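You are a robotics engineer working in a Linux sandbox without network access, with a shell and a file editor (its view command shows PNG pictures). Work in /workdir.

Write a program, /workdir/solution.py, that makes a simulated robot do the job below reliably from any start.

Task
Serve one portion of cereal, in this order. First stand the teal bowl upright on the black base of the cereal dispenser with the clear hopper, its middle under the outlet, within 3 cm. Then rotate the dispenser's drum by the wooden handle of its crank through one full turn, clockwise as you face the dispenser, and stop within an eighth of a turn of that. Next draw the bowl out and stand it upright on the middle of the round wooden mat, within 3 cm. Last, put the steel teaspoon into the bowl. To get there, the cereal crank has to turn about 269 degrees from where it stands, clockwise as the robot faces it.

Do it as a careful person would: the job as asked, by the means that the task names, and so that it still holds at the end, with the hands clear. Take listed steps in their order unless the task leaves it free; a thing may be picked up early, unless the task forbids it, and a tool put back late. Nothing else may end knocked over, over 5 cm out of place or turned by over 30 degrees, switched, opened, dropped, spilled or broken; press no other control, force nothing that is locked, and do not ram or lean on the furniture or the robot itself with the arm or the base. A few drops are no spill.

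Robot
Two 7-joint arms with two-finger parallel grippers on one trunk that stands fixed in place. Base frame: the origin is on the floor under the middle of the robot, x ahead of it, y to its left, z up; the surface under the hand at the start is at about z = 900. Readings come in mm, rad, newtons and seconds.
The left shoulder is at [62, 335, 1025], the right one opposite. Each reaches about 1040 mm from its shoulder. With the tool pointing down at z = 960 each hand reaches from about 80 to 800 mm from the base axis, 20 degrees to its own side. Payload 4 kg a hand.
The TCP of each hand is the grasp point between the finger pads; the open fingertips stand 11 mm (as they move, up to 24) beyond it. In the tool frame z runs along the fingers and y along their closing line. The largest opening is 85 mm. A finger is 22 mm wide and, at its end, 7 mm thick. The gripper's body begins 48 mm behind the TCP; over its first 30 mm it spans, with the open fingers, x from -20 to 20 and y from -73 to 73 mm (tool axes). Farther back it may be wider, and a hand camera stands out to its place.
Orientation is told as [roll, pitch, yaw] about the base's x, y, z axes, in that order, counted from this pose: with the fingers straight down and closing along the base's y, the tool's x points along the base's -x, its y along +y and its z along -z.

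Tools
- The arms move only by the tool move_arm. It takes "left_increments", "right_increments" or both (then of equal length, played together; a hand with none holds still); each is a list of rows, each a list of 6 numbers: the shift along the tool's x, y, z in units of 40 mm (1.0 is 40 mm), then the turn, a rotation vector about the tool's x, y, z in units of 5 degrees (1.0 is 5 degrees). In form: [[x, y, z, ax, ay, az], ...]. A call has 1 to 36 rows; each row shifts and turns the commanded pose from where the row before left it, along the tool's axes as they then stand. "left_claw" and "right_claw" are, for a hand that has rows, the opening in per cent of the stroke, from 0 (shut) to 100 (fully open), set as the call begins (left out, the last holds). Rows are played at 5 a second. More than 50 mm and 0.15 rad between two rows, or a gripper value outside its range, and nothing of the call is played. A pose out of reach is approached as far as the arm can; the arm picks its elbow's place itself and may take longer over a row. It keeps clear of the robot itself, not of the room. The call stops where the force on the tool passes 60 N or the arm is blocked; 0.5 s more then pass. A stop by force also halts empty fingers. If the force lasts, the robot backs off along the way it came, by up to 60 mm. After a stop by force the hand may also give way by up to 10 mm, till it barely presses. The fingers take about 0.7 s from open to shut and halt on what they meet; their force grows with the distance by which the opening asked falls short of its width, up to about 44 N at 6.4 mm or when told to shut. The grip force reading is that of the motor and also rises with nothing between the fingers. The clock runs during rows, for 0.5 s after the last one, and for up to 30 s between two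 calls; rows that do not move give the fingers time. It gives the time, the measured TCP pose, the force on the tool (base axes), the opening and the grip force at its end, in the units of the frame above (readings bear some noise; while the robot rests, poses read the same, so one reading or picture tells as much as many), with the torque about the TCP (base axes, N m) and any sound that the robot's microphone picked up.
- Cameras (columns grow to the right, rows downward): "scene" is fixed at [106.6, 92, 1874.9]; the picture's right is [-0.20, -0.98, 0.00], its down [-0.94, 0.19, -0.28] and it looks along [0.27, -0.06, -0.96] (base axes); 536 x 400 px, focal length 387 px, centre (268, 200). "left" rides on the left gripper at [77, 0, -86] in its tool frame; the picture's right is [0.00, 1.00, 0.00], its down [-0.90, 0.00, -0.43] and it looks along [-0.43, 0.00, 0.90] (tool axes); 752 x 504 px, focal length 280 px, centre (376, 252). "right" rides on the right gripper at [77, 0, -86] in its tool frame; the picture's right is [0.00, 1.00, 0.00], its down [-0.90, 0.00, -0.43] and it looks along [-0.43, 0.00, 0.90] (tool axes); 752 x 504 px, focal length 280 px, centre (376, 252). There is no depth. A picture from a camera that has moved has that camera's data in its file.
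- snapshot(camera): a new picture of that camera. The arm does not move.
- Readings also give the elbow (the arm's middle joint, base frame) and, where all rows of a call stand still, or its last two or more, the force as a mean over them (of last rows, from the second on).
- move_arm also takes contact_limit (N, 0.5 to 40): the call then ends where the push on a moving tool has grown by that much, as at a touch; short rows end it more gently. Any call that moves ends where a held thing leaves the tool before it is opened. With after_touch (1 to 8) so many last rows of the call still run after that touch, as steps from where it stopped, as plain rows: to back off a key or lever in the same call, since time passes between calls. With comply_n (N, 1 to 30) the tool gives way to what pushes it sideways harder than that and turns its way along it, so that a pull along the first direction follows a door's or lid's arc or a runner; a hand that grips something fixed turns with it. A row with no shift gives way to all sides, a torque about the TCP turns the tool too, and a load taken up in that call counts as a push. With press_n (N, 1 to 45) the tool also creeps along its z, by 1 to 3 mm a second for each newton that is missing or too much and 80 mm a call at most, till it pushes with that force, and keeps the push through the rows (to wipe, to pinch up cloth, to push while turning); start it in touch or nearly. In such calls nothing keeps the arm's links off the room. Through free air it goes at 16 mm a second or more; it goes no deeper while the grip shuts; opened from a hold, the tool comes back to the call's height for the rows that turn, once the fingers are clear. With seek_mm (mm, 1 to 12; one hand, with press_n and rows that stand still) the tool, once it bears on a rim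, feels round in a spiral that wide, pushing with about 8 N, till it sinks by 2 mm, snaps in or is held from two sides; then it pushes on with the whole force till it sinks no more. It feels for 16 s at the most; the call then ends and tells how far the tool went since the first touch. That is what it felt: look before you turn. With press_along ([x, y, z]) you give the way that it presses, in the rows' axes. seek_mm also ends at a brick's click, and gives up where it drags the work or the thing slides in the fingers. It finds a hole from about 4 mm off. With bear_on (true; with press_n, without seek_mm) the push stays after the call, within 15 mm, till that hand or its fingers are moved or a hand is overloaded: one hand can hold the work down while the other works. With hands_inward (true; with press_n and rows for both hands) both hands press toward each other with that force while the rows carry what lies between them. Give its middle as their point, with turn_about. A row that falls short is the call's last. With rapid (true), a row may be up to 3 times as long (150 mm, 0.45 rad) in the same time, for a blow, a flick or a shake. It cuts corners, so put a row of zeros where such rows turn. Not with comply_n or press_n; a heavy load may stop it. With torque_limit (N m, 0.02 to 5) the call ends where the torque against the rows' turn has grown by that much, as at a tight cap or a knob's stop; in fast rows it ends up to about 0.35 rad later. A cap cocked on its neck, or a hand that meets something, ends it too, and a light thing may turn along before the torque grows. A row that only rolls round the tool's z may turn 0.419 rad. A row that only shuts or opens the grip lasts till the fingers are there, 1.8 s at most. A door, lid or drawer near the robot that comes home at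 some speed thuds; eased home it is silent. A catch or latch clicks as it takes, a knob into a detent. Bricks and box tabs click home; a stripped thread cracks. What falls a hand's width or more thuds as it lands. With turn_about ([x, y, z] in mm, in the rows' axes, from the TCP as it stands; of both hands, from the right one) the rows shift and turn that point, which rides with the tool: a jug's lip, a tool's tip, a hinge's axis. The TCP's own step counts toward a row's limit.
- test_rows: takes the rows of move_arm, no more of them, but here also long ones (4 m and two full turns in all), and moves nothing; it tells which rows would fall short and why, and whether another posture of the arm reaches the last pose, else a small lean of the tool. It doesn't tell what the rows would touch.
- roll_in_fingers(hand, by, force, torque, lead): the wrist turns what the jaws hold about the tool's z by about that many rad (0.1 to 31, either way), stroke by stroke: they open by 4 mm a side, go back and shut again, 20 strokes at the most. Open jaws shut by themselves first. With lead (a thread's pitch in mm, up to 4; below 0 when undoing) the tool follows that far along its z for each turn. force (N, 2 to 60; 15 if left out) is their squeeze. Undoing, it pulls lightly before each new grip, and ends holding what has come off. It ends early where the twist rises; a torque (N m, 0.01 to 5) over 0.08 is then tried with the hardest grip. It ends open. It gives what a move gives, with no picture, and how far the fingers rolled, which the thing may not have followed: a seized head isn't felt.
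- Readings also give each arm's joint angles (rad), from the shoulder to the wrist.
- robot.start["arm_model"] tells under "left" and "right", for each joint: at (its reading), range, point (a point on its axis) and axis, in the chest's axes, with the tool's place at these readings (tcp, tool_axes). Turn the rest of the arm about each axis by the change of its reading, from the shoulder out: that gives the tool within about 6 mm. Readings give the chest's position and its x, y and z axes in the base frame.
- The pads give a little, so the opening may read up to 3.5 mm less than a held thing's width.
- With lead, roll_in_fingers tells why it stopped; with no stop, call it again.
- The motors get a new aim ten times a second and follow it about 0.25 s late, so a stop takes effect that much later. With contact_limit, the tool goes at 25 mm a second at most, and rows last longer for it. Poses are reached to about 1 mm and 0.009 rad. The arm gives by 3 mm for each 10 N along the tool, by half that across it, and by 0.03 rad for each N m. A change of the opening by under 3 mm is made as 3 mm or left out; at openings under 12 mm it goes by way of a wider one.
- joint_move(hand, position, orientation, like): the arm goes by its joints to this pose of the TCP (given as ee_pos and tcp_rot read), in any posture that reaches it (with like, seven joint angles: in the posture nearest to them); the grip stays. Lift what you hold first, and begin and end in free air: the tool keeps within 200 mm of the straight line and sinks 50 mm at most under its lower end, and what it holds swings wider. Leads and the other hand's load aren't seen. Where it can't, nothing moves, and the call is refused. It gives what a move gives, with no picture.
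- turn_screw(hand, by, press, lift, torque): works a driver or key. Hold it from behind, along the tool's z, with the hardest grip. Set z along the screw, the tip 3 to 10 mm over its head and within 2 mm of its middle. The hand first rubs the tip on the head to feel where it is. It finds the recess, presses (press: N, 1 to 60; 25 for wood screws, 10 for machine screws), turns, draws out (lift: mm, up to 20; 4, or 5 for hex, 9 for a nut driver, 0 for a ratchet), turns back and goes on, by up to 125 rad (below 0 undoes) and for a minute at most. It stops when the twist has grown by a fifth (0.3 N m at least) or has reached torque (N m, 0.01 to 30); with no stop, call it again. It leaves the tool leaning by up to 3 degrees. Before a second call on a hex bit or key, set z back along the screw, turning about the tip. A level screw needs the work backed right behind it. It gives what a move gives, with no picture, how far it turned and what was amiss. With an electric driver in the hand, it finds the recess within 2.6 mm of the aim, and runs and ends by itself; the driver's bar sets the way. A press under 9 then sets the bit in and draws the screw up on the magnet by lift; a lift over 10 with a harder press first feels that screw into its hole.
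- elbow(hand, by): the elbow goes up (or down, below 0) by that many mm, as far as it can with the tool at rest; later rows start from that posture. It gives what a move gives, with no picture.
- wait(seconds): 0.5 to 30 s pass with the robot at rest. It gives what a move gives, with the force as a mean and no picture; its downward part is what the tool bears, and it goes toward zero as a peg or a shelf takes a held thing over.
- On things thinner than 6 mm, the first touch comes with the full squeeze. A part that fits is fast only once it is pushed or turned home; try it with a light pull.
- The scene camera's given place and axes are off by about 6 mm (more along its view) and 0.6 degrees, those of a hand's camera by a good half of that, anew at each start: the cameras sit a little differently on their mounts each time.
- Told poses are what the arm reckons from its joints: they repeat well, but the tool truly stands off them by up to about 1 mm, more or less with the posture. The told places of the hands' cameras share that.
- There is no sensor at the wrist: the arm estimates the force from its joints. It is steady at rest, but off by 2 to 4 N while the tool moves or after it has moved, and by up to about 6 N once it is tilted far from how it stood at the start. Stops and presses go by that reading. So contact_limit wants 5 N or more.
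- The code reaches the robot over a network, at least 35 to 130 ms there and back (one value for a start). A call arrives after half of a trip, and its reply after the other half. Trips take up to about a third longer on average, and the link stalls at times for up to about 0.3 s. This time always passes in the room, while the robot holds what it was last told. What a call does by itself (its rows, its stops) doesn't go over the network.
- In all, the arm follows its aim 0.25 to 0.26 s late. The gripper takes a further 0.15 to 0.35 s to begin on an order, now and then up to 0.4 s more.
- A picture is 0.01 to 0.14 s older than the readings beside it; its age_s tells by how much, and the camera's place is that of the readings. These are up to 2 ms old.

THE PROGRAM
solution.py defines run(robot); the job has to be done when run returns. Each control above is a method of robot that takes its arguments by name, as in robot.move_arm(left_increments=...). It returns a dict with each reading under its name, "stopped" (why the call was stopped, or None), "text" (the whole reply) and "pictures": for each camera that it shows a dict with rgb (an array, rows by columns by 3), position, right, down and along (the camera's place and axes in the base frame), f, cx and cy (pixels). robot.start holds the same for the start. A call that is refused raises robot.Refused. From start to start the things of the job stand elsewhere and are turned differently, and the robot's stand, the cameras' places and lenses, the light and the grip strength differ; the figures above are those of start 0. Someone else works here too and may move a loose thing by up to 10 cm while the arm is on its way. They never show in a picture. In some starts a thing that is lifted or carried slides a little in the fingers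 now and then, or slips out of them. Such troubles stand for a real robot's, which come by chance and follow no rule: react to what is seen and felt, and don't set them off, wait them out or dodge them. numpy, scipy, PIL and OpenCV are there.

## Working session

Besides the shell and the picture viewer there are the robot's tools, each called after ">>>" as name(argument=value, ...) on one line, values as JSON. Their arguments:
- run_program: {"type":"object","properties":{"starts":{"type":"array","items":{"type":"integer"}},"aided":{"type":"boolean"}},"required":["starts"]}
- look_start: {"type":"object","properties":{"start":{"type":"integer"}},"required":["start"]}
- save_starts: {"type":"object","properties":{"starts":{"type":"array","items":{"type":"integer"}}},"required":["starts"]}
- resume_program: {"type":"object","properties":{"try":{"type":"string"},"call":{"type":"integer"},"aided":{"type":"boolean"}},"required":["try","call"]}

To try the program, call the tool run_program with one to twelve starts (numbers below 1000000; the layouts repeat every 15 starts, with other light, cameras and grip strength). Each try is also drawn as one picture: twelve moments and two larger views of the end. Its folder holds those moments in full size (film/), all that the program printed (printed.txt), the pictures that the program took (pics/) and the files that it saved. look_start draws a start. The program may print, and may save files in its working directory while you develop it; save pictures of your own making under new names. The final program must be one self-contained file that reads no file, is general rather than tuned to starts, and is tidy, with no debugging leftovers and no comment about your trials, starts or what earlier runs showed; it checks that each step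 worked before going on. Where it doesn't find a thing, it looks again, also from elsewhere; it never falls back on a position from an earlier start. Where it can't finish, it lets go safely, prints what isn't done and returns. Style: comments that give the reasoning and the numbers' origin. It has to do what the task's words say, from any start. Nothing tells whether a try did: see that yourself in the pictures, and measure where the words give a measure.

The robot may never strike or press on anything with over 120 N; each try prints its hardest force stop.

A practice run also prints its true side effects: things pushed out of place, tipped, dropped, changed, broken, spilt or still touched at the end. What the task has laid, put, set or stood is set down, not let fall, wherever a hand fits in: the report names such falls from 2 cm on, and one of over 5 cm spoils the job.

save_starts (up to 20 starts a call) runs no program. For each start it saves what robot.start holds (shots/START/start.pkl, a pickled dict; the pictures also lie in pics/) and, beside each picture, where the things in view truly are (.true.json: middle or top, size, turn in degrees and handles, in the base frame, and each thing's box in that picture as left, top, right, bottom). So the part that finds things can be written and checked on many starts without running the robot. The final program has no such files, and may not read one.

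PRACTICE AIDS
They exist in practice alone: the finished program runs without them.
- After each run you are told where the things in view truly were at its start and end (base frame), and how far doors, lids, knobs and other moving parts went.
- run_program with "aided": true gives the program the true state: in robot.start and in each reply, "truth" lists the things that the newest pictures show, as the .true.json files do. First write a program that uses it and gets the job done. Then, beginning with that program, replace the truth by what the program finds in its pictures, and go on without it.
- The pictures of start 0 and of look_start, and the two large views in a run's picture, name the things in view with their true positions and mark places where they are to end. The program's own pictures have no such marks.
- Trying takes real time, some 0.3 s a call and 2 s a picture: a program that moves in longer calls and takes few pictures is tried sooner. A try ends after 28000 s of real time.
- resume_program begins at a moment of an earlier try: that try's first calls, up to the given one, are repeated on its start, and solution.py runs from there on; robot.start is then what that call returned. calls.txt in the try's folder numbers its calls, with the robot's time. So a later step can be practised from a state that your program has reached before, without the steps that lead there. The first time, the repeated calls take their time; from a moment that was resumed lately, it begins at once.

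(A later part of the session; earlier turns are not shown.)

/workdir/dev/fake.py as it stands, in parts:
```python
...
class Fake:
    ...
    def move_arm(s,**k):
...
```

```bash
cd /workdir; awk '/put the spoon/{f=1} f' runs/009_start51/log.txt | cut -c1-220 | sed 's/ real [0-9]*//' | grep -v "joint_move" | head -50
```

```text
STEP put the spoon into the bowl
candidates (np.float64(1.08), [516.0, -139.0]) (np.float64(0.57), [875.0, 425.0]) (np.float64(0.42), [294.0, -126.0])
way 2 39 62
155 test every row is in reach
156 move_arm move_spoon begin right t 331.3 [525.9, -133.5, 1035.7] F [0.9, -1.6, -0.9] gap 52.4 q [0.4, 0.7, -0.1, 1.0, 0.1, 1.7, 0.1]  
157 move_arm grasp_spoon fingers right t 333.5 [526.0, -133.4, 1035.3] F [0.3, -2.0, 0.8] gap 27.6 q [0.4, 0.7, -0.1, 1.0, 0.1, 1.7, 0.1]  
158 snap right (' bowl', [710.0, 139.0, 940.0], 0) ('spoon', [517.0, -137.0, 903.0], 0)
spoon near 1.3381076545618549 [-1.  -3.4] [ 516.4 -137.9  900. ]
159 move_arm move_spoon grasp_spoon right t 335.4 [515.4, -138.4, 975.8] F [0.8, -1.6, 0.4] gap 27.6 q [0.4, 0.7, -0.1, 1.2, 0.1, 1.5, 0.1]  
160 snap right (' bowl', [710.0, 139.0, 940.0], 0) ('spoon', [517.0, -137.0, 903.0], 0)
spoon near 1.341125880681033 [ 0. -1.] [ 515.9 -137.   900. ]
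161 move_arm move_spoon grasp_spoon right t 337.3 [515.5, -137.2, 934.5] F [0.6, -1.6, -0.3] gap 27.6 q [0.3, 0.7, -0.1, 1.3, 0.1, 1.4, 0.1]  
162 move_arm move_spoon grasp_spoon right t 339.7 [514.2, -138.3, 925.5] F [-0.4, -1.8, 1.2] gap 27.6 q [0.3, 0.7, -0.1, 1.3, 0.1, 1.4, 0.1]  stopped in row 9 (right hand): the force on the tool changed by as mu
touch -0.27313334965776903
163 move_arm move_spoon grasp_spoon right t 340.7 [514.2, -138.3, 925.5] F [-0.7, -1.8, 3.3] gap 27.6 q [0.3, 0.7, -0.1, 1.3, 0.1, 1.4, 0.1]  
164 move_arm grasp_spoon fingers right t 343.1 [515.4, -137.8, 925.6] F [0.0, -0.9, 4.3] gap 0.0 q [0.3, 0.7, -0.1, 1.3, 0.1, 1.4, 0.1]  
165 move_arm move_spoon fingers right t 345.8 [515.4, -137.7, 925.9] F [-1.3, -0.1, 0.6] gap 19.9 q [0.3, 0.7, -0.1, 1.3, 0.1, 1.4, 0.1]  
166 move_arm move_spoon withdraw right t 347.2 [521.7, -134.2, 961.8] F [-0.8, -1.1, -0.9] gap 19.9 q [0.4, 0.7, -0.1, 1.2, 0.1, 1.5, 0.1]  
TROUBLE the fingers did not shut on the spoon's handle
STEP put the spoon into the bowl
way 0 75 75
167 move_arm begin swing right t 348.8 [521.4, -106.7, 991.1] F [-0.9, -1.7, 0.0] gap 19.9 q [0.4, 0.7, -0.1, 1.1, 0.1, 1.6, 0.0]  
way 0 75 75
172 snap left (' bowl', [710.0, 139.0, 940.0], 0) ('spoon', [532.0, -190.0, 903.0], 0)
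way 0 75 75
fit teal [102.] [0.85] [-0.64 -1.74  6.62  0.   -0.02  0.  ]
check the mat's middle [708.7 138.5 911.6] [710.4 140.4 910. ] 3 1.3
stripe 1.0
way 0 75 75
176 snap left (' bowl', [710.0, 139.0, 940.0], 0) ('spoon', [532.0, -190.0, 903.0], 0)
way 0 75 75
178 snap left (' bowl', [710.0, 139.0, 940.0], 0) ('spoon', [532.0, -190.0, 903.0], 0)
way 0 75 75
way 0 75 75
182 snap right (' bowl', [710.0, 139.0, 940.0], 0) ('spoon', [532.0, -190.0, 903.0], 0)
way 0 75 75
184 snap right (' bowl', [710.0, 139.0, 940.0], 0) ('spoon', [532.0, -190.0, 903.0], 0)
way 0 75 75
187 snap left (' bowl', [710.0, 139.0, 940.0], 0) ('spoon', [532.0, -190.0, 903.0], 0)
188 snap right (' bowl', [710.0, 139.0, 940.0], 0) ('spoon', [532.0, -190.0, 903.0], 0)
189 snap scene (' bowl', [710.0, 139.0, 940.0], 0) ('spoon', [532.0, -190.0, 903.0], 0)
candidates (np.float64(1.11), [531.0, -191.0]) (np.float64(0.59), [619.0, -135.0]) (np.float64(0.52), [297.0, -273.0])
TROUBLE no way was found that the arms can go
STEP put the spoon into the bowl
way 0 75 75
191 snap left (' bowl', [710.0, 139.0, 940.0], 0) ('spoon', [532.0, -190.0, 903.0], 0)
way 0 75 75
fit teal [114.] [0.95] [-1.76 -0.04  8.26  0.01  0.02  0.  ]
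check the mat's middle [705.1 140.5 913.3] [710.4 140.4 910. ] 5 1.2
stripe 0.8827027
```

```bash
cd /workdir; awk '/stand the bowl on the mat/{f=1} f' runs/009_start47/log.txt | cut -c1-240 | sed 's/ real [0-9]*//' | grep -v "joint_move\|^way 0" | head -64
```

```text
STEP stand the bowl on the mat
111 snap left (' bowl', [692.0, -79.0, 942.0], 0) ('spoon', [361.0, -224.0, 903.0], 0)
112 snap right (' bowl', [692.0, -79.0, 942.0], 0) ('spoon', [361.0, -224.0, 903.0], 0)
113 snap scene (' bowl', [692.0, -79.0, 942.0], 0) ('spoon', [361.0, -224.0, 903.0], 0)
fit wood [195.] [0.96] [-1.43  0.83]
114 snap left (' bowl', [692.0, -79.0, 942.0], 0) ('spoon', [361.0, -224.0, 903.0], 0)
115 snap right (' bowl', [692.0, -79.0, 942.0], 0) ('spoon', [361.0, -224.0, 903.0], 0)
116 snap scene (' bowl', [692.0, -79.0, 942.0], 0) ('spoon', [361.0, -224.0, 903.0], 0)
fit teal [66.] [0.56] [ 1.93 -0.85  6.56 -0.   -0.01  0.  ]
way 4 10 65
122 test every row is in reach
123 move_arm move_bowl begin left t 258.0 [571.4, -125.7, 1036.1] F [-0.4, 0.1, 0.6] gap 52.4 q [1.0, 0.8, -0.2, 0.9, 0.8, 1.4, 0.0]  
124 move_arm grasp_bowl fingers left t 260.2 [571.2, -124.7, 1036.2] F [1.2, -0.2, 0.8] gap 30.3 q [1.0, 0.8, -0.2, 0.9, 0.8, 1.4, 0.0]  
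125 snap left (' bowl', [692.0, -79.0, 942.0], 0) ('spoon', [361.0, -224.0, 903.0], 0)
fit teal [49.] [0.89] [-3.87  0.45  2.93  0.02 -0.01  0.  ]
126 move_arm move_bowl grasp_bowl left t 261.7 [593.9, -115.2, 1001.3] F [1.2, 1.0, 2.0] gap 30.3 q [0.9, 0.8, -0.1, 1.0, 0.9, 1.3, -0.0]  
127 snap left (' bowl', [692.0, -79.0, 942.0], 0) ('spoon', [361.0, -224.0, 903.0], 0)
fit teal [52.] [1.] [ 0.15  0.19  0.11 -0.   -0.    0.  ]
128 move_arm move_bowl grasp_bowl left t 264.6 [623.2, -104.2, 968.4] F [0.8, 0.1, 2.0] gap 30.3 q [0.9, 0.9, -0.1, 1.0, 0.9, 1.2, -0.0]  
129 move_arm grasp_bowl fingers left t 267.0 [623.4, -104.0, 967.5] F [0.2, 0.4, 1.3] gap 4.4 q [0.9, 0.9, -0.1, 1.0, 0.9, 1.2, -0.0]  
130 move_arm bowl_onto_mat move_bowl left t 268.3 [612.4, -107.2, 965.4] F [1.6, -0.2, 1.1] gap 4.4 q [0.9, 0.9, -0.1, 1.0, 0.9, 1.2, -0.0]  
131 snap left (' bowl', [680.0, -76.0, 955.0], 15) ('spoon', [361.0, -224.0, 903.0], 0)
fit teal [46.] [0.94] [-1.88  0.14  1.24 -0.   -0.07 -0.02]
held [681.1 -77.  956.7] 16.15457516996229
132 move_arm bowl_onto_mat move_bowl left t 270.6 [485.8, -107.5, 967.0] F [1.1, 0.2, 1.8] gap 0.0 q [1.1, 0.7, -0.1, 1.4, 0.9, 1.1, -0.3]  stopped in row 9 (left hand): the held thing left the tool; the commanded pose is now the m
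133 move_arm free_bowl fingers left t 272.8 [485.7, -107.4, 966.7] F [1.0, -0.7, 2.4] gap 29.9 q [1.1, 0.7, -0.1, 1.4, 0.9, 1.1, -0.3]  
134 move_arm move_bowl withdraw left t 274.1 [461.2, -113.1, 995.2] F [1.7, 0.4, 1.8] gap 29.9 q [1.1, 0.6, -0.1, 1.4, 0.9, 1.2, -0.3]  
TROUBLE the left arm was stopped (stopped in row 9 (left hand): the held thing left the tool)
STEP stand the bowl on the mat
142 snap left (' bowl', [593.0, -81.0, 938.0], 20) ('spoon', [361.0, -224.0, 903.0], 0)
148 snap right (' bowl', [593.0, -81.0, 938.0], 20) ('spoon', [361.0, -224.0, 903.0], 0)
fit dark [95.] [0.63] [ 0.02 -0.09 -0.  ]
fit dark [97. 75.] [0.64 0.71] [ 0.6   0.06 -0.   -0.07]
dispenser [699.7 -80.5 900. ] [-0.4  6.1]
151 snap left (' bowl', [593.0, -81.0, 938.0], 20) ('spoon', [361.0, -224.0, 903.0], 0)
152 snap right (' bowl', [593.0, -81.0, 938.0], 20) ('spoon', [361.0, -224.0, 903.0], 0)
153 snap scene (' bowl', [593.0, -81.0, 938.0], 20) ('spoon', [361.0, -224.0, 903.0], 0)
fit teal [79.] [0.69] [-0.65  0.87  2.8  -0.   -0.01  0.  ]
154 snap left (' bowl', [593.0, -81.0, 938.0], 20) ('spoon', [361.0, -224.0, 903.0], 0)
155 snap right (' bowl', [593.0, -81.0, 938.0], 20) ('spoon', [361.0, -224.0, 903.0], 0)
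156 snap scene (' bowl', [593.0, -81.0, 938.0], 20) ('spoon', [361.0, -224.0, 903.0], 0)
fit wood [196.] [0.97] [-1.68  0.58]
157 snap left (' bowl', [593.0, -81.0, 938.0], 20) ('spoon', [361.0, -224.0, 903.0], 0)
158 snap right (' bowl', [593.0, -81.0, 938.0], 20) ('spoon', [361.0, -224.0, 903.0], 0)
159 snap scene (' bowl', [593.0, -81.0, 938.0], 20) ('spoon', [361.0, -224.0, 903.0], 0)
fit teal [78.] [0.68] [-0.67  0.75  2.41 -0.   -0.01  0.  ]
way 1 59 74
162 test every row is in reach
163 move_arm move_bowl begin left t 317.9 [456.6, -82.5, 1031.0] F [-0.3, -0.1, 1.8] gap 29.9 q [1.0, 0.4, -0.2, 1.6, 0.9, 1.0, -0.1]  
164 move_arm grasp_bowl fingers left t 319.7 [456.5, -82.5, 1031.0] F [-0.2, -0.2, 1.8] gap 29.9 q [1.0, 0.4, -0.2, 1.6, 0.9, 1.0, -0.1]  
165 snap left (' bowl', [593.0, -81.0, 938.0], 20) ('spoon', [361.0, -224.0, 903.0], 0)
fit teal [22.] [0.42] [ 3.167e+01  9.800e+00  4.200e+00  0.000e+00 -1.000e-02  0.000e+00]
166 move_arm free_bowl fingers left t 321.5 [456.5, -82.5, 1031.1] F [-0.4, -0.1, 1.8] gap 29.9 q [1.0, 0.4, -0.2, 1.6, 0.9, 1.0, -0.1]  
167 move_arm move_bowl withdraw left t 322.9 [432.3, -82.8, 1059.6] F [0.8, -1.1, 0.6] gap 29.9 q [1.1, 0.4, -0.2, 1.6, 0.9, 1.1, -0.0]  
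TROUBLE the bowl is not where it was seen
STEP stand the bowl on the mat
173 snap left (' bowl', [593.0, -81.0, 938.0], 20) ('spoon', [361.0, -224.0, 903.0], 0)
179 snap right (' bowl', [593.0, -81.0, 938.0], 20) ('spoon', [361.0, -224.0, 903.0], 0)
fit dark [91.] [0.6] [-0.7  -0.21  0.  ]
fit dark [89. 77.] [0.59 0.73] [ 0.87  0.17  0.   -0.08]
dispenser [699.9 -80.5 900. ] [-0.2  5.3]
182 snap left (' bowl', [593.0, -81.0, 938.0], 20) ('spoon', [361.0, -224.0, 903.0], 0)
183 snap right (' bowl', [593.0, -81.0, 938.0], 20) ('spoon', [361.0, -224.0, 903.0], 0)
184 snap scene (' bowl', [593.0, -81.0, 938.0], 20) ('spoon', [361.0, -224.0, 903.0], 0)
```

```bash
cd /workdir; awk '/put the spoon/{f=1} f' runs/009_start57/log.txt | cut -c1-240 | sed 's/ real [0-9]*//' | grep -v "joint_move\|^way 0" | head -34; grep stripe runs/009_*/log.txt | cut -c10-40 | tr '\n' ';'
```

```text
STEP put the spoon into the bowl
candidates (np.float64(0.87), [529.0, -327.0]) (np.float64(0.57), [528.0, -431.0]) (np.float64(0.54), [589.0, -575.0])
147 test every row is in reach
148 move_arm grasp_spoon fingers right t 284.9 [529.0, -320.0, 1034.1] F [0.9, 0.8, -1.0] gap 26.8 q [-0.1, 0.4, -0.2, 1.4, 0.1, 1.3, 1.4]  
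149 snap right (' bowl', [508.0, 107.0, 940.0], 0) ('spoon', [526.0, -328.0, 903.0], 0)
spoon near 1.076999757505898 [4.2 5.7] [ 528.5 -322.7  900. ]
150 move_arm move_spoon grasp_spoon right t 286.7 [529.5, -317.0, 974.1] F [-0.2, 0.3, -0.1] gap 26.8 q [-0.1, 0.4, -0.1, 1.5, 0.1, 1.2, 1.3]  
151 snap right (' bowl', [508.0, 107.0, 940.0], 0) ('spoon', [526.0, -328.0, 903.0], 0)
spoon near 1.023892671883068 [0. 0.] [ 528.5 -322.7  900. ]
152 move_arm move_spoon grasp_spoon right t 288.5 [529.3, -317.0, 932.9] F [1.3, 1.4, 0.1] gap 26.8 q [-0.1, 0.5, -0.1, 1.6, 0.1, 1.0, 1.3]  
153 move_arm move_spoon grasp_spoon right t 290.8 [529.7, -317.0, 925.1] F [1.1, 0.2, 1.2] gap 26.8 q [-0.1, 0.5, -0.1, 1.6, 0.1, 1.0, 1.3]  stopped in row 9 (right hand): the force on the tool changed by as much as was asked; the 
touch 1.0880927252746915
154 move_arm move_spoon grasp_spoon right t 291.7 [529.8, -317.1, 925.1] F [1.1, -0.7, 3.3] gap 26.8 q [-0.1, 0.5, -0.1, 1.6, 0.1, 1.0, 1.3]  
155 move_arm grasp_spoon fingers right t 294.1 [530.2, -317.1, 925.5] F [1.3, 0.2, 3.8] gap 9.6 q [-0.1, 0.5, -0.1, 1.6, 0.1, 1.0, 1.3]  
156 move_arm move_spoon go right t 296.4 [528.7, -316.4, 967.2] F [0.6, -0.2, -1.0] gap 9.6 q [-0.1, 0.5, -0.1, 1.5, 0.1, 1.2, 1.3]  
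157 move_arm move_spoon go right t 299.8 [516.3, -57.7, 969.7] F [-0.6, 0.6, -0.6] gap 9.6 q [0.5, 0.6, -0.1, 1.3, 0.1, 1.3, 0.4]  
158 snap left (' bowl', [508.0, 107.0, 940.0], 0) ('spoon', [512.0, -68.0, 947.0], 0)
159 snap right (' bowl', [508.0, 107.0, 940.0], 0) ('spoon', [512.0, -68.0, 947.0], 0)
160 snap scene (' bowl', [508.0, 107.0, 940.0], 0) ('spoon', [512.0, -68.0, 947.0], 0)
fit teal [129.] [0.93] [ 0.04 -0.83  2.91  0.01 -0.02  0.  ]
161 move_arm move_spoon go right t 303.8 [523.6, 127.8, 1031.4] F [-0.1, 0.1, -2.4] gap 9.6 q [0.6, 0.5, -0.2, 1.4, -0.0, 0.8, 0.2]  
162 move_arm move_spoon go right t 305.3 [523.4, 127.2, 1016.8] F [-1.1, 1.5, -0.4] gap 0.0 q [0.6, 0.5, -0.2, 1.4, -0.0, 0.7, 0.3]  stopped in row 6 (right hand): the held thing left the tool; the commanded pose is now the measure
163 move_arm move_spoon fingers right t 307.4 [523.4, 127.1, 1016.8] F [-1.0, 1.5, -0.3] gap 20.0 q [0.6, 0.5, -0.2, 1.4, -0.0, 0.7, 0.3]  
164 move_arm move_spoon withdraw right t 308.8 [512.2, 111.2, 1050.2] F [-1.6, 1.7, -1.8] gap 20.0 q [0.6, 0.4, -0.2, 1.4, -0.1, 0.8, 0.3]  
165 move_arm begin swing right t 309.9 [512.7, 111.4, 1064.5] F [-1.2, 1.3, -2.8] gap 20.0 q [0.6, 0.4, -0.2, 1.4, -0.1, 0.8, 0.3]  
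170 snap left (' bowl', [508.0, 107.0, 940.0], 0) ('spoon', [507.0, 136.0, 954.0], 67)
fit teal [115.] [0.96] [ 1.28 -1.12  2.04  0.01 -0.    0.  ]
check the mat's middle [509.4 107.2 907. ] [517.9 114.5 910. ] 11 0.3
stripe 0.46378174
TROUBLE the spoon is not seen in the bowl
STEP put the spoon into the bowl
175 snap left (' bowl', [508.0, 107.0, 940.0], 0) ('spoon', [507.0, 136.0, 954.0], 67)
fit teal [103.] [0.86] [ 1.11  2.92  0.68  0.01 -0.    0.  ]
check the mat's middle [509.4 107.6 905.7] [517.9 114.5 910. ] 11 0.7
start46/log.txt:stripe 0.0;start48/log.txt:stripe 0.0;start49/log.txt:stripe 0.0;start50/log.txt:stripe 0.0;start51/log.txt:stripe 1.0;start51/log.txt:stripe 0.882702;start51/log.txt:stripe 0.969203;start51/log.txt:stripe 0.950055;start51/log.txt:stripe 0.903960;start51/log.txt:stripe 0.970462;start51/log.txt:stripe 0.987330;start51/log.txt:stripe 0.916175;start51/log.txt:stripe 0.926014;start52/log.txt:stripe 0.0;start53/log.txt:stripe 0.0;start54/log.txt:stripe 0.708021;start54/log.txt:stripe 0.0;start55/log.txt:stripe 0.639808;start55/log.txt:stripe 0.0;start57/log.txt:stripe 0.463781;start57/log.txt:stripe 0.156980;start57/log.txt:stripe 0.275483;start57/log.txt:stripe 0.359319;start57/log.txt:stripe 0.151771;start57/log.txt:stripe 0.223047;start57/log.txt:stripe 0.325713;start57/log.txt:stripe 0.134745;start57/log.txt:stripe 0.245347;start57/log.txt:stripe 0.440859;start58/log.txt:stripe 0.0;
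```

View /workdir/runs/009_start57/film.png

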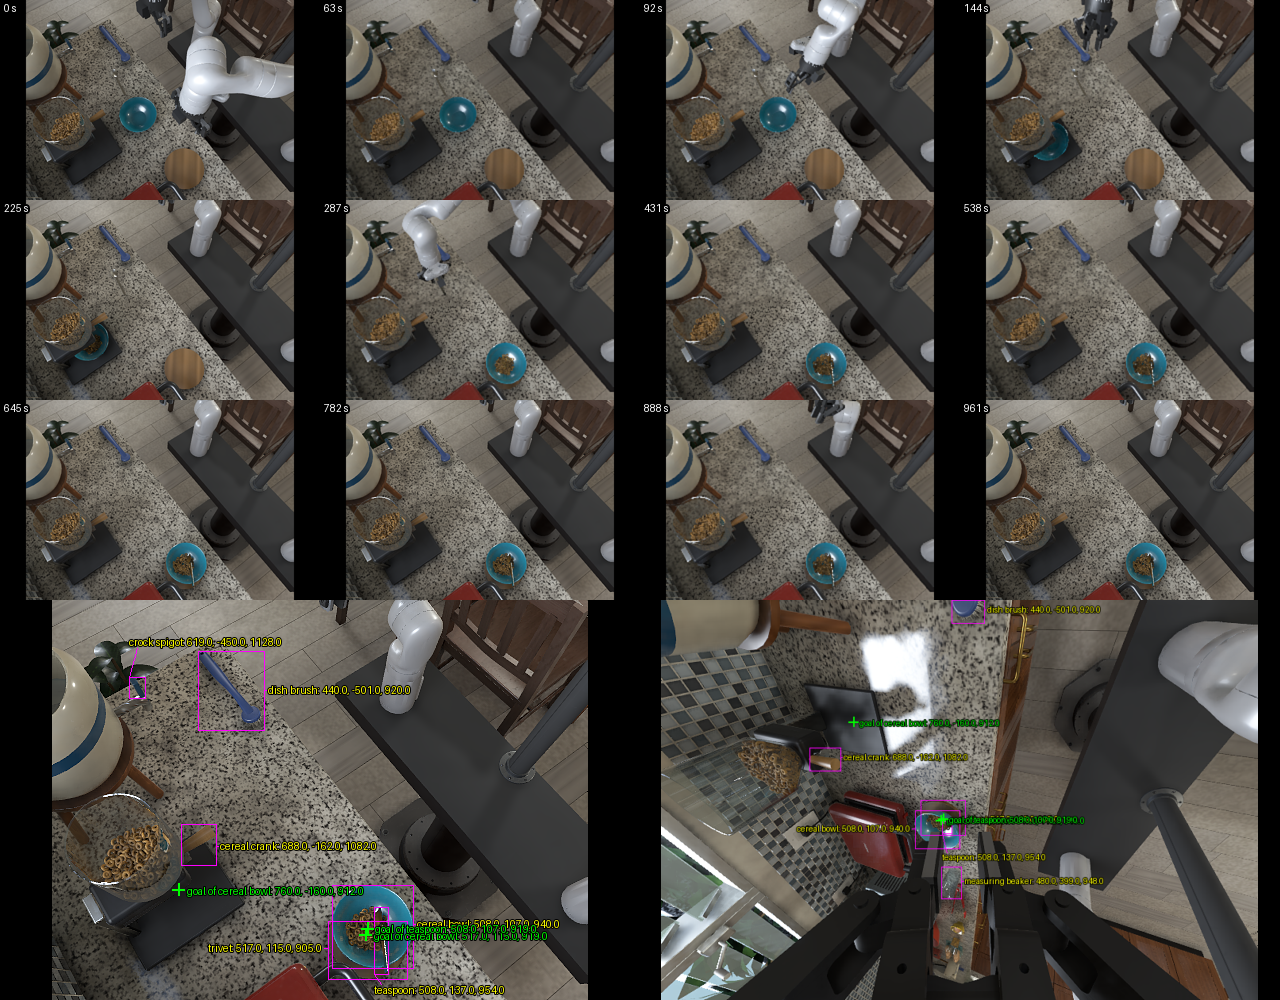

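```bash
cd /workdir; cat src/b3_spoon.py src/b2_fit.py; python - <<'P'
import json
rows=[json.loads(l) for l in open('/workdir/runs/009_start57/views.jsonl')]
print([t for t in rows[-1]['truth'] if t['name'] in('teaspoon','cereal bowl')])
P
```

```text
# ------------------------------------------------------------------ the spoon's look

def round_kernel(size):
    return cv2.getStructuringElement(cv2.MORPH_ELLIPSE, (int(size) | 1,) * 2)


def spoon_kernels(yaw, step):
    """Weights for the three edge layers of a SpoonMap, for a spoon with its middle at the centre.

    Edges count for it where they follow its outline, and against it where they cross its handle;
    each is weighed against the counter around.
    """
    reach = np.arange(-int(90 / step), int(90 / step) + 1) * step
    a, b = np.meshgrid(reach, reach, indexing="ij")
    x, y = a * cos(yaw) + b * sin(yaw) + SPOON_LENGTH / 2, b * cos(yaw) - a * sin(yaw)
    head = (np.hypot(2 * x / HEAD_LENGTH - 1, 2 * y / HEAD_WIDTH) - 1) * (HEAD_LENGTH + HEAD_WIDTH) / 4
    off = np.minimum(head, box(HEAD_LENGTH - 5, SPOON_LENGTH, STEM_WIDTH / 2)(x, y))
    outline, around = np.exp(-(off / max(step, 1.5)) ** 2 / 2), (5 < off) & (off < 14)

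    def contrast(inner, part):
        return inner * part / (inner * part).sum() - around * part / (around * part).sum()

    stem, end = (HEAD_LENGTH < x) & (x < SPOON_LENGTH - 3), x >= SPOON_LENGTH - 3
    along = contrast(outline, stem) + contrast(outline, x <= HEAD_LENGTH) + 0.15 * contrast(outline, end)
    across = -contrast(off < -1.5, stem)
    directed = along * np.exp(2j * np.arctan2(*np.gradient(off)[::-1])) + across * np.exp(2j * yaw)
    return directed.real, directed.imag, across


class SpoonMap:
    """Views laid onto a grid on the counter and merged, to seek the spoon in.

    Its steel mirrors the room and may be of any brightness. What tells it from the speckled counter
    is the run of its edges and the lamp's image in its head.
    """

    def __init__(self, views, pose, x_range, y_range, step):
        self.pose, self.grid, self.step = pose, level_grid(x_range, y_range, SPOON_Z, step), step
        grid, layers, weights = carry(pose, self.grid), [], []
        for view in views:
            logs, free = view.sample(view.logs(), view.project(grid))
            grey = logs.mean(2)
            weights.append(cv2.erode(free.astype(np.uint8), None) / np.maximum(view.footprint(grid), 1.5) ** 2)
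            # The slope is squared as a complex number, so that light-dark and dark-light read alike.
            x, y = np.gradient(blur(grey, 0.8), step)
            edges = (x + 1j * y) ** 2 / (x * x + y * y + 0.015 ** 2)
            # Speckles are up to 13 mm wide, the lamp's image up to 26.
            even = blur(cv2.morphologyEx(grey, cv2.MORPH_CLOSE, round_kernel(13 / step)), 2 / step)
            glint = cv2.morphologyEx(even, cv2.MORPH_TOPHAT, round_kernel(28 / step))
            glint = ramp(cv2.dilate(glint, round_kernel(26 / step)), 0.12, 0.35)
            plain = ramp(blur(logs[..., 2] - logs[..., 0], 3 / step), 0.4, 0.15)
            grain = blur(grey, 2 / step) - blur(grey, 5 / step)
            grain /= np.sqrt(blur(grain ** 2, 4 / step) + 1e-4)
            layers.append([edges.real, edges.imag, abs(edges) - 0.7, glint, plain, grain])
        layers, weights = np.array(layers), np.array(weights)
        *self.edges, self.glint, self.plain, _ = (weights[:, None] * layers).sum(0) / (weights.sum(0) + 1e-3)
        # Only on the counter itself do different views show the same speckles.
        grains = weights * layers[:, -1]
        self.counter = ((grains.sum(0) ** 2 - (grains ** 2).sum(0))
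                        / (weights.sum(0) ** 2 - (weights ** 2).sum(0) + 1e-3))

    def outline(self, yaw):
        """For each place of the spoon's middle, how well the edges fit."""
        return sum(cv2.filter2D(layer, -1, kernel, borderType=cv2.BORDER_CONSTANT)
                   for layer, kernel in zip(self.edges, spoon_kernels(yaw, self.step)))

    def setting(self, yaw):
        """For each place, how far the head glints, the spoon has no colour and lies on the counter."""
        def mean(layer, xs, y):
            places = carry(turn(UP, yaw), [[x - SPOON_LENGTH / 2, y, 0] for x in xs])[:, :2]
            return sum(np.roll(layer, -place, (0, 1)) for place in np.rint(places / self.step).astype(int)) / len(xs)

        whole = range(10, int(SPOON_LENGTH), 15)
        counter = blur(self.counter, 5 / self.step)
        return ((0.15 + mean(self.glint, (15, 28), 0)) * ramp(mean(self.plain, whole, 0), 0.5, 0.9)
                * ramp(np.minimum(mean(counter, whole, 22), mean(counter, whole, -22)), 0, 0.2))

    def best(self, rate, yaws, count=1):
        """The best (score, pose) pairs that lie apart from each other; rate(yaw) gives the scores."""
        scores, turned = np.full((2, *self.grid.shape[:2]), -1.0)
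        for yaw in yaws:
            rated = rate(yaw)
            turned[rated > scores] = yaw
            scores = np.maximum(scores, rated)
        found = []
        for _ in range(count):
            score, place = best_place(self.grid, scores)
            middle = self.pose @ standing(*place[:2], 0, turned.flat[scores.argmax()])
            found.append((score, middle @ shift(-SPOON_LENGTH / 2, 0, 0)))
            scores[np.linalg.norm(self.grid - place, axis=2) < 60] = -1
        return found
# ------------------------------------------------------------------ finding things

def agreement(views, colour, points):
    """For a table of points, the colour's mean over the views that see them.

    Only where a thing truly is do views from different places agree on its colour. A point that
    only a few views see counts for less.
    """
    total = count = 0
    for view in views:
        values, free = view.sample(view.feature(colour), view.project(points))
        total, count = total + values * free, count + free
    return (total / np.maximum(count, 0.6 * len(views))).astype(np.float32)


def match_shape(image, step, distance, inside, outside, yaw=0.0):
    """Everywhere, an image's mean within a shape less its mean around it.

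    distance(x, y) is the distance from the shape's outline, below 0 within; inside and outside
    are ranges of it.
    """
    reach = np.arange(-int(240 / step), int(240 / step) + 1) * step
    x, y = np.meshgrid(reach, reach, indexing="ij")
    off = distance(x * cos(yaw) + y * sin(yaw), y * cos(yaw) - x * sin(yaw))
    masks = [(low < off) & (off <= high) for low, high in (inside, outside)]
    kernel = masks[0] / masks[0].sum() - masks[1] / masks[1].sum()
    return cv2.filter2D(image, -1, kernel, borderType=cv2.BORDER_CONSTANT)


def disc(radius):
    return lambda x, y: np.hypot(x, y) - radius


def box(front, back, half):
    return lambda x, y: np.maximum(np.maximum(front - x, x - back), abs(y) - half)


def best_place(grid, scores):
    index = np.unravel_index(scores.argmax(), scores.shape)
    return scores[index], grid[index]


class Part(NamedTuple):
    """A convex part of a thing, for fitting its outline."""

    colour: str
    points: Callable  # from the fit's numbers to points whose hull the part is
    cover: str = ""  # colour of what may hide it
    trusted: int = 1000  # the outline counts only where it runs through so many first points


def outline_edges(view, part, points, window):
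    """Where a part's outline truly runs in a view, sought within window mm of where it is expected.

    Gives, for the edges found, the weights that make their model points of the part's points, their
    outward normals and their pixels; then the number of stations at which an edge was sought.
    """
    pixels = view.project(points)
    if pixels.min() < -2000 or pixels.max() > 2500:
        return None
    corners = cv2.convexHull(pixels.astype(np.float32), returnPoints=False)[:, 0]
    sides = np.roll(pixels[corners], -1, 0) - pixels[corners]
    lengths = np.linalg.norm(sides, axis=1)
    ends = np.cumsum(lengths)
    stations = np.arange(0.5, ends[-1], max(3, ends[-1] / 120))
    side, rows = np.searchsorted(ends, stations), np.arange(len(stations))
    first, second = corners[side], corners[(side + 1) % len(corners)]
    # Half-way in the picture lies, in space, toward the nearer end.
    depths = carry(np.linalg.inv(view.pose), points)[:, 2]
    rest = (ends[side] - stations) / lengths[side]
    share = rest / depths[first] / (rest / depths[first] + (1 - rest) / depths[second])
    weights = np.zeros((len(stations), len(points)))
    weights[rows, first], weights[rows, second] = share, 1 - share
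    places, along = view.project(weights @ points), sides[side] / lengths[side, None]
    normals = along[:, ::-1] * [1, -1]

    reach = 2 + int(window * view.focal / depths.mean())
    offsets = np.arange(-reach - 3, reach + 4)
    # Each profile across the outline is a mean of five, which evens out the counter's speckles.
    table = (places[:, None, None] + offsets[:, None, None] * normals[:, None, None]
             + np.linspace(-3, 3, 5)[:, None] * along[:, None, None]).reshape(len(rows), -1, 2)
    values, free = view.sample(view.feature(part.colour), table)
    if part.cover:
        free &= view.sample(view.feature(part.cover), table)[0] < 0.2
    free[weights[:, :part.trusted].sum(1) < 0.8] = False
    profiles, free = values.reshape(len(rows), -1, 5).mean(2), free.reshape(len(rows), -1, 5).all(2)
    drops = cv2.filter2D(profiles, -1, np.array([[0.3, 0.4, 0.3, 0, -0.3, -0.4, -0.3]]))[:, 3:-3]
    free = cv2.erode(free.astype(np.uint8), np.ones((1, 7), np.uint8))[:, 3:-3] > 0
    # Of two edges alike, the nearer is taken.
    best = (drops * free * (1 - 0.4 * (offsets[3:-3] / reach) ** 2)).argmax(1)
    inner = np.clip(best, 1, 2 * reach - 1)
    found = (best == inner) & (drops[rows, best] > 0.17) & free[rows, inner - 1] & free[rows, inner + 1]
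    moved = best - reach + np.clip(peak_offset(*(drops[rows, inner + k] for k in (-1, 0, 1))), -1, 1)
    return weights[found], normals[found], (places + moved[:, None] * normals)[found], free[:, reach].sum()


def fit_outlines(views, parts, spreads, windows, least=15):
    """The numbers that bring the parts' outlines onto the pictures' edges, in ever narrower windows.

    The numbers start at 0 and are expected within their spreads. The result is None unless each
    part has the least number of edges, and a third of those sought, within 1.5 pixels.
    """
    scaled = np.zeros(len(spreads))
    for window in windows:
        found = [(index, view, *edges) for index, part in enumerate(parts) for view in views
                 if (edges := outline_edges(view, part, part.points(scaled * spreads), window))]

        def misses(scaled):
            models = [part.points(scaled * spreads) for part in parts]
            return [((view.project(weights @ models[index]) - pixels) * normals).sum(1)
                    for index, view, weights, normals, pixels, _ in found]

        def misfit(scaled):
            # The arc tangent caps what a wrong edge can pull. The spreads settle what the
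            # pictures leave open; they count double, as neighbouring edges err alike.
            cap = max(0.7, window / 4)
            return np.concatenate([*(cap * np.arctan(miss / cap) for miss in misses(scaled)), 2 * scaled])

        scaled = least_squares(misfit, scaled, max_nfev=15).x
    close, sought = np.zeros((2, len(parts)))
    for (index, *_, count), miss in zip(found, misses(scaled)):
        close[index] += (abs(miss) < 1.5).sum()
        sought[index] += count
    log('fit', parts[0].colour, close, (close / np.maximum(sought, 1)).round(2), (scaled * spreads).round(2))
    return scaled * spreads if (close >= np.maximum(least, sought / 3)).all() else None


# The bowl's colour ends 1.3 mm inside its rounded lip. Its lower wall mirrors the counter, so only
# the rim's edge can be trusted.
BOWL_POINTS = np.vstack([ring(RIM_R - 1.3, RIM_Z - 1.3, 64)] + [ring(radius, z, 48) for radius, z in BOWL[:-1]])
MAT_POINTS = np.vstack([ring(MAT_R, z, 48) for z in (0, -MAT_Z)])
# The base's top edge is rounded, which takes 3 mm off its outline.
BASE_POINTS = np.array(list(itertools.product((BASE_FRONT, BASE_BACK), (-BASE_HALF, BASE_HALF), (0, BASE_Z - 3))))


def handle_points(angle):
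    return np.vstack([handle_place(angle, x) + ring(radius, 0, 16)[:, ::-1]
                      for x, radius in zip((HANDLE_END, HANDLE_ROOT), HANDLE_RADII)])


[{'name': 'cereal bowl', 'centre': [508.0, 107.0, 940.0], 'size': [144.0, 144.0, 59.0], 'yaw': -39.0, 'tilt': 0, 'foot_top_z': [910.0, 969.0]}, {'name': 'teaspoon', 'centre': [508.0, 137.0, 954.0], 'size': [128.0, 26.0, 6.0], 'yaw': -126.0, 'tilt': 67, 'foot_top_z': [912.0, 995.0]}]
```

```bash
cd /workdir; cat src/b1_view.py; cat dev/vis.py
```

```text
# ------------------------------------------------------------------ pictures

HAND_CAMERA = np.array([77.0, 0.0, -86.0])  # in the tool frame
# The part of the counter that the hands may come near, as x and y ranges.
COUNTER = (120, 1100), (-700, 620)


def ramp(value, low, high):
    return np.clip((value - low) / (high - low), 0, 1)


# In log colours the counter scatters by 0.04. The things read (red - green, green - blue): bowl
# (-0.9, -0.2), mat, handle and cereal (0.2, 0.25), crock's band (-0.35, -0.27), press (0.5, 0).
COLOURS = {
    "teal": lambda r, g, b: ramp(2 * g - r - b, 0.1, 0.6),
    "wood": lambda r, g, b: ramp(np.minimum(r - g, g - b), 0.02, 0.16),
    "blue": lambda r, g, b: ramp(np.minimum(g - r, b - g), 0.08, 0.22) * ramp(2 * g - r - b, 0.45, 0.3),
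    "red": lambda r, g, b: ramp(r - 2 * g + b, 0.05, 0.4),
    "dark": lambda r, g, b: ramp((r + g + b) / 3, 0.2, -0.9),
}


def blur(image, sigma):
    return cv2.GaussianBlur(image, (0, 0), sigma)


def level_grid(x_range, y_range, z, step):
    """Points on a level plane; rows run along x and columns along y."""
    x, y = np.meshgrid(np.arange(*x_range, step), np.arange(*y_range, step), indexing="ij")
    return np.dstack([x, y, np.full(x.shape, z)])


class Camera:
    """What calibration tells of a camera: its offset from the told pose, and its white."""

    def __init__(self):
        self.offset = np.eye(4)
        self.white = np.zeros(3, np.float32)


class View:
    """One picture with its camera's pose, and a mask of the pixels that the robot leaves free."""

    def __init__(self, picture, camera, arms, side):
        self.camera, self.side = camera, side
        self.told = frame(picture["position"], picture["along"], np.array(picture["right"]))
        self.focal, self.centre = picture["f"], np.array([picture["cx"], picture["cy"]]) - 0.5
        self.rgb = np.array(picture["rgb"], np.uint8)
        rows, columns = np.indices(self.rgb.shape[:2])
        free = np.ones(rows.shape, np.uint8)
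        for arm in arms:
            centres, radii = arm.balls(arm.joints)
            if arm.side == side:
                centres = centres[:Arm.LINK_BALLS]
                # The fingers begin just under the picture's middle and spread toward its corners;
                # their tips lie 135 mm from the lens.
                across = abs(columns - self.centre[0]) / self.focal - arm.gap / 2 / 135
                outline = np.interp(across, (-0.04, -0.02, 0.18, 0.23, 0.4, 1.2), (0.4, 0.07, 0.07, 0.26, 0.28, 0.72))
                free[rows > self.centre[1] + self.focal * outline] = 0
            for centre, radius in zip(centres, radii):
                depth = (centre - self.told[:3, 3]) @ self.told[:3, 2]
                if depth > 2 * radius:
                    pixel = tuple(self.project(centre).astype(int).tolist())
                    cv2.circle(free, pixel, int(self.focal * (radius + 10) / depth), 0, -1)
        self.free = free
        self.features = {}

    @property
    def pose(self):
        return self.told @ self.camera.offset

    def project(self, points):
        local = carry(np.linalg.inv(self.pose), points)
        depth = local[..., 2:]
        return np.where(depth > 20, self.centre + self.focal * local[..., :2] / np.maximum(depth, 20), -1e4)

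    def rays(self, pixels):
        """The pixels' directions in the camera's own axes."""
        flat = (pixels - self.centre) / self.focal
        return np.concatenate([flat, np.ones_like(flat[..., :1])], axis=-1)

    def sample(self, image, pixels):
        """An image's values at a table of pixels, and which of these are free."""
        pixels = pixels.astype(np.float32)
        return (cv2.remap(image, pixels, None, cv2.INTER_LINEAR),
                cv2.remap(self.free, pixels, None, cv2.INTER_NEAREST) > 0)

    def footprint(self, points):
        """How many mm of a level plane a pixel covers there, the long way."""
        way = points - self.pose[:3, 3]
        depth = np.maximum(way @ self.pose[:3, 2], 20)
        return depth / self.focal * np.sqrt(np.linalg.norm(way, axis=-1) / abs(way[..., 2]))

    def logs(self):
        """Log colours, 0 for the counter's own; the 10 keeps the grain of blacks small."""
        return np.log(self.rgb + np.float32(10)) - self.camera.white

    def feature(self, name):
        """For each pixel, from 0 to 1, how much it has this colour."""
        if name not in self.features:
            self.features[name] = COLOURS[name](*cv2.split(blur(self.logs(), 0.7)))
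        return self.features[name]


def speckle_matches(views, top):
    """Rows (view, pixel, other view, its pixel, mm per pixel) of the same speckles of the counter."""
    step, half, search = 1.5, 16, 12  # patches of 50 mm, sought within 18 mm
    grid = level_grid(*COUNTER, top, step)
    maps = []
    for view in views:
        grey, free = view.sample(view.logs().mean(2), view.project(grid))
        usable = cv2.erode(free.astype(np.uint8), np.ones((2 * half + 9,) * 2, np.uint8)) > 0
        maps.append((blur(grey, 1) - blur(grey, 5), usable))
    matches, edge = [], half + search
    for row, column in itertools.product(*(range(edge, size - edge, 30) for size in grid.shape[:2])):
        place = grid[row, column]
        sizes = {index: view.footprint(place) for index, view in enumerate(views) if maps[index][1][row, column]}
        for a, b in itertools.combinations([index for index in sizes if sizes[index] < 4], 2):
            patch = maps[a][0][row - half:row + half + 1, column - half:column + half + 1]
            around = maps[b][0][row - edge:row + edge + 1, column - edge:column + edge + 1]
            scores = cv2.matchTemplate(around, patch, cv2.TM_CCOEFF_NORMED)
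            i, j = np.unravel_index(scores.argmax(), scores.shape)
            # A true match is a sharp peak inside the window; an edge or a plain face gives a ridge.
            if (scores[i, j] > 0.65 and 0 < min(i, j) and max(i, j) < 2 * search
                    and (scores > scores[i, j] - 0.25).sum() < 30):
                moved = [i + peak_offset(*scores[i - 1:i + 2, j]) - search,
                         j + peak_offset(*scores[i, j - 1:j + 2]) - search, 0]
                matches.append((a, views[a].project(place), b, views[b].project(place + step * np.array(moved)),
                                math.hypot(sizes[a], sizes[b])))
    return matches


def peak_offset(before, at, after):
    """Where the parabola through three evenly spaced values peaks, from the middle one."""
    return (after - before) / (2 * np.maximum(2 * at - before - after, 1e-6))


def small_pose(numbers):
    """A pose from a shift and a rotation vector."""
    pose = shift(*numbers[:3])
    pose[:3, :3] = Rotation.from_rotvec(numbers[3:]).as_matrix()
    return pose


def calibrate(views, top):
    """Set the cameras' offsets so that all views agree on the speckles; returns the counter's height."""
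    cameras = list({id(view.camera): view.camera for view in views}.values())
    grid = level_grid(*COUNTER, top, 8)
    for camera in cameras:
        samples = [view.sample(view.logs(), view.project(grid)) for view in views if view.camera is camera]
        colours = np.vstack([colours[free] for colours, free in samples])
        greys = colours.mean(1, keepdims=True)
        # Most of what lies in the counter's plane is the counter, so the median is its colour.
        camera.white = camera.white + np.median(colours - greys, 0) + np.median(greys)
    matches = speckle_matches(views, top)
    if len(matches) < 50:
        return top
    first, first_pixels, second, second_pixels, sizes = map(np.array, zip(*matches))
    ends = [(indices, np.array([views[index].rays(pixel) for index, pixel in zip(indices, pixels)]))
            for indices, pixels in ((first, first_pixels), (second, second_pixels))]
    # The task tells how far the mounts are off: 6 mm and 0.6 degrees, a hand's half of that.
    spreads = np.array([[6, 6, 12, 0.01, 0.01, 0.01]] * len(cameras))
    for view in views:
        if view.side != "scene":
            spreads[cameras.index(view.camera)] = 3, 3, 7, 0.006, 0.006, 0.006

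    def misfit(numbers):
        for camera, offset in zip(cameras, numbers[1:].reshape(-1, 6) * spreads):
            camera.offset = small_pose(offset)
        poses, places = np.array([view.pose for view in views]), []
        for indices, rays in ends:
            origins, ways = poses[indices, :3, 3], np.einsum("nij,nj->ni", poses[indices, :3, :3], rays)
            places.append(origins[:, :2] + ways[:, :2] * (top + numbers[0] - origins[:, 2:]) / ways[:, 2:])
        # The matches of a view share the error of the arm's pose, so each counts only for a little.
        return np.concatenate([((places[0] - places[1]) / sizes[:, None]).ravel(), numbers / 2, 8 * numbers[:1]])

    solution = least_squares(misfit, np.zeros(1 + spreads.size), loss="soft_l1", f_scale=0.5).x
    return top + solution[0]


import numpy as np, json, cv2
def load(path):
    d=json.load(open(path+'.json')); d={k:np.array(v) if isinstance(v,list) else v for k,v in d.items()}
    d['rgb']=cv2.imread(path+'.png')[:,:,::-1].copy(); return d
def proj(p,X):
    D=np.asarray(X,float)-p['position']; z=D@p['along']
    return np.stack([p['cx']+p['f']*(D@p['right'])/z,p['cy']+p['f']*(D@p['down'])/z],-1)
def plane(p,o,a,b,ra,rb,res=0.4,grid=20,gain=1.0):
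    A=np.arange(ra[0],ra[1],res); B=np.arange(rb[1],rb[0],-res)
    X=np.array(o,float)+A[None,:,None]*np.array(a,float)+B[:,None,None]*np.array(b,float)
    uv=proj(p,X).astype(np.float32)-0.5
    im=cv2.remap(p['rgb'],uv[...,0],uv[...,1],cv2.INTER_CUBIC)
    im=(255*(im/255.)**gain).astype(np.uint8); ov=im.copy()
    for v in range(int(np.ceil(ra[0]/grid))*grid,int(ra[1]),grid):
        c=int((v-ra[0])/res); cv2.line(ov,(c,0),(c,len(B)),(0,255,0),1); cv2.putText(im,str(v),(c+1,12),0,.38,(255,255,0)); cv2.putText(ov,str(v),(c+1,12),0,.38,(255,255,0))
    for v in range(int(np.ceil(rb[0]/grid))*grid,int(rb[1]),grid):
        c=int((rb[1]-v)/res); cv2.line(ov,(0,c),(len(A),c),(0,255,0),1); cv2.putText(im,str(v),(0,c-2),0,.38,(255,255,0)); cv2.putText(ov,str(v),(0,c-2),0,.38,(255,255,0))
    return cv2.addWeighted(im,.7,ov,.3,0)
def save(name,ims,cols=None):
    cols=cols or len(ims); h=max(i.shape[0] for i in ims); w=max(i.shape[1] for i in ims)
    W=np.zeros((h*((len(ims)+cols-1)//cols),w*cols,3),np.uint8)
    for k,i in enumerate(ims):
        if i.ndim==2: i=np.dstack([i]*3)
        W[(k//cols)*h:(k//cols)*h+i.shape[0],(k%cols)*w:(k%cols)*w+i.shape[1]]=i
    cv2.imwrite('/workdir/pics/'+name+'.png',W[:,:,::-1])
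```

```bash
cd /workdir; cp solution.py dev/sol_v9.py; sed -n 158,167p runs/009_start51/calls.txt | cut -c1-200; cat > solution.py <<'P'
def run(robot):
    def snap():
        r=robot.snapshot(camera='right')
        print([(t['centre'],t['yaw'],t['tilt']) for t in r['truth'] if t['name']=='teaspoon'])
    snap()
    r=robot.move_arm(right_increments=[[0]*6]*6,right_claw=0); print(r['right_finger_gap'],r['right_ee_pos'],r['right_ft_force'],r['text'][-200:])
    snap()
P
```

```text
158 337.3 s move_arm
159 339.7 s move_arm
160 340.7 s move_arm
161 343.1 s move_arm
162 345.8 s move_arm
163 347.2 s move_arm
164 348.8 s move_arm
165 351.5 s joint_move
166 355.6 s joint_move
167 357.9 s joint_move
```

>>> resume_program(try="runs/009_start51", call=163, aided=true)

```text
start 51: the program ran to its end; ended at 349 s after 3 calls; force stops 0; side effects: none; picture: runs/010_start51/film.png
truly, at the start (base frame, mm): cereal bowl middle [576.0, 21.0, 930.0], turned -47.0 degrees; spot under the cereal dispenser top [783.0, -151.0, 912.0], turned -135.0 degrees; cereal crank middle [719.0, -113.0, 1063.0], turned to 91.2 degrees (shut 0.0, open 360.0); trivet middle [711.0, 136.0, 905.0], turned -39.0 degrees; teaspoon middle [517.0, -137.0, 903.0], turned 31.0 degrees; crock spigot middle [508.0, -226.0, 1128.0], turned to 0.0 degrees (shut 0.0, open 70.0); dish brush middle [316.0, -165.0, 920.0], turned 45.0 degrees; water crock middle [600.0, -318.0, 1078.0], turned -135.0 degrees
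truly, at the end (base frame, mm): cereal bowl middle [709.0, 139.0, 940.0], turned -27.0 degrees; spot under the cereal dispenser top [783.0, -150.0, 912.0], turned -135.0 degrees; cereal crank middle [733.0, -98.0, 1082.0], turned to 358.6 degrees (shut 0.0, open 360.0); trivet middle [711.0, 136.0, 905.0], turned -39.0 degrees; teaspoon middle [532.0, -190.0, 903.0], turned 27.0 degrees; dish brush middle [316.0, -165.0, 920.0], turned 45.0 degrees; crock spigot middle [508.0, -226.0, 1128.0], turned to 0.0 degrees (shut 0.0, open 70.0); water cupboard drawer middle [588.0, -132.0, 771.0], slid to 0.0 (shut 0.0, open 406.0); water crock middle [600.0, -318.0, 1078.0], turned -135.0 degrees; cereal dispenser middle [796.0, -162.0, 1080.0], turned -135.0 degrees
truly, parts that move: cereal crank turns from 0 (shut) to 360 (open) degrees: 91.2 at the start, 89.6 to 358.6 on the way, 358.6 at the end; crock spigot turns from 0 (shut) to 70 (open) degrees: 0 at the start, 0 to 0 on the way, 0 at the end; sandwich press switch turns from -7 (shut) to 7 (open) degrees: -7 at the start, -7 to -7 on the way, -7 at the end; water cupboard drawer slides from 0 (shut) to 406 (open) mm: 0 at the start, 0 to 0 on the way, 0 at the end; sandwich press plate turns from 0 (shut) to 100 (open) degrees: -0 at the start, -0 to -0 on the way, -0 at the end; snack cupboard drawer slides from 0 (shut) to 406 (open) mm: 0 at the start, 0 to 0 on the way, 0 at the end
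[([532.0, -190.0, 903.0], 27.0, 0)]
0.0 [521.3, -133.8, 961.5] [0.7, -1.7, -0.2] right_elbow: [309.9, -244.1, 1352.0]
right joints allow a turn about the tool's z of: [3.84, -3.491]
chest position: [0.1, -0.0, 1024.8]
chest axes: [[1.0, 0.0, 0.0], [0.0, 1.0, 0.0], [0.0, 0.0, 1.0]]
[([532.0, -190.0, 903.0], 27.0, 0)]
```

>>> resume_program(try="runs/009_start51", call=160, aided=true)

```text
start 51: the program ran to its end; ended at 343 s after 3 calls; force stops 0; side effects: none; picture: runs/011_start51/film.png
truly, at the start (base frame, mm): cereal bowl middle [576.0, 21.0, 930.0], turned -47.0 degrees; spot under the cereal dispenser top [783.0, -151.0, 912.0], turned -135.0 degrees; cereal crank middle [719.0, -113.0, 1063.0], turned to 91.2 degrees (shut 0.0, open 360.0); trivet middle [711.0, 136.0, 905.0], turned -39.0 degrees; teaspoon middle [517.0, -137.0, 903.0], turned 31.0 degrees; crock spigot middle [508.0, -226.0, 1128.0], turned to 0.0 degrees (shut 0.0, open 70.0); dish brush middle [316.0, -165.0, 920.0], turned 45.0 degrees; water crock middle [600.0, -318.0, 1078.0], turned -135.0 degrees
truly, at the end (base frame, mm): cereal bowl middle [709.0, 139.0, 940.0], turned -27.0 degrees; spot under the cereal dispenser top [783.0, -150.0, 912.0], turned -135.0 degrees; cereal crank middle [733.0, -98.0, 1082.0], turned to 358.6 degrees (shut 0.0, open 360.0); trivet middle [711.0, 136.0, 905.0], turned -39.0 degrees; teaspoon middle [532.0, -190.0, 903.0], turned 27.0 degrees; water cupboard drawer middle [588.0, -132.0, 771.0], slid to 0.0 (shut 0.0, open 406.0); dish brush middle [316.0, -165.0, 920.0], turned 45.0 degrees; crock spigot middle [508.0, -226.0, 1128.0], turned to 0.0 degrees (shut 0.0, open 70.0); water crock middle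 [600.0, -318.0, 1078.0], turned -135.0 degrees; cereal dispenser middle [796.0, -162.0, 1080.0], turned -135.0 degrees
truly, parts that move: cereal crank turns from 0 (shut) to 360 (open) degrees: 91.2 at the start, 89.6 to 358.6 on the way, 358.6 at the end; crock spigot turns from 0 (shut) to 70 (open) degrees: 0 at the start, 0 to 0 on the way, 0 at the end; sandwich press switch turns from -7 (shut) to 7 (open) degrees: -7 at the start, -7 to -7 on the way, -7 at the end; water cupboard drawer slides from 0 (shut) to 406 (open) mm: 0 at the start, 0 to 0 on the way, 0 at the end; sandwich press plate turns from 0 (shut) to 100 (open) degrees: -0 at the start, -0 to -0 on the way, -0 at the end; snack cupboard drawer slides from 0 (shut) to 406 (open) mm: 0 at the start, 0 to 0 on the way, 0 at the end
[([532.0, -190.0, 903.0], 27.0, 0)]
0.0 [515.2, -137.5, 925.7] [0.5, -1.3, 2.9] bow: [315.1, -242.9, 1347.9]
right joints allow a turn about the tool's z of: [4.014, -3.665]
chest position: [0.1, -0.0, 1024.8]
chest axes: [[1.0, 0.0, 0.0001], [0.0, 1.0, 0.0], [-0.0001, 0.0, 1.0]]
[([532.0, -190.0, 903.0], 27.0, 0)]
```

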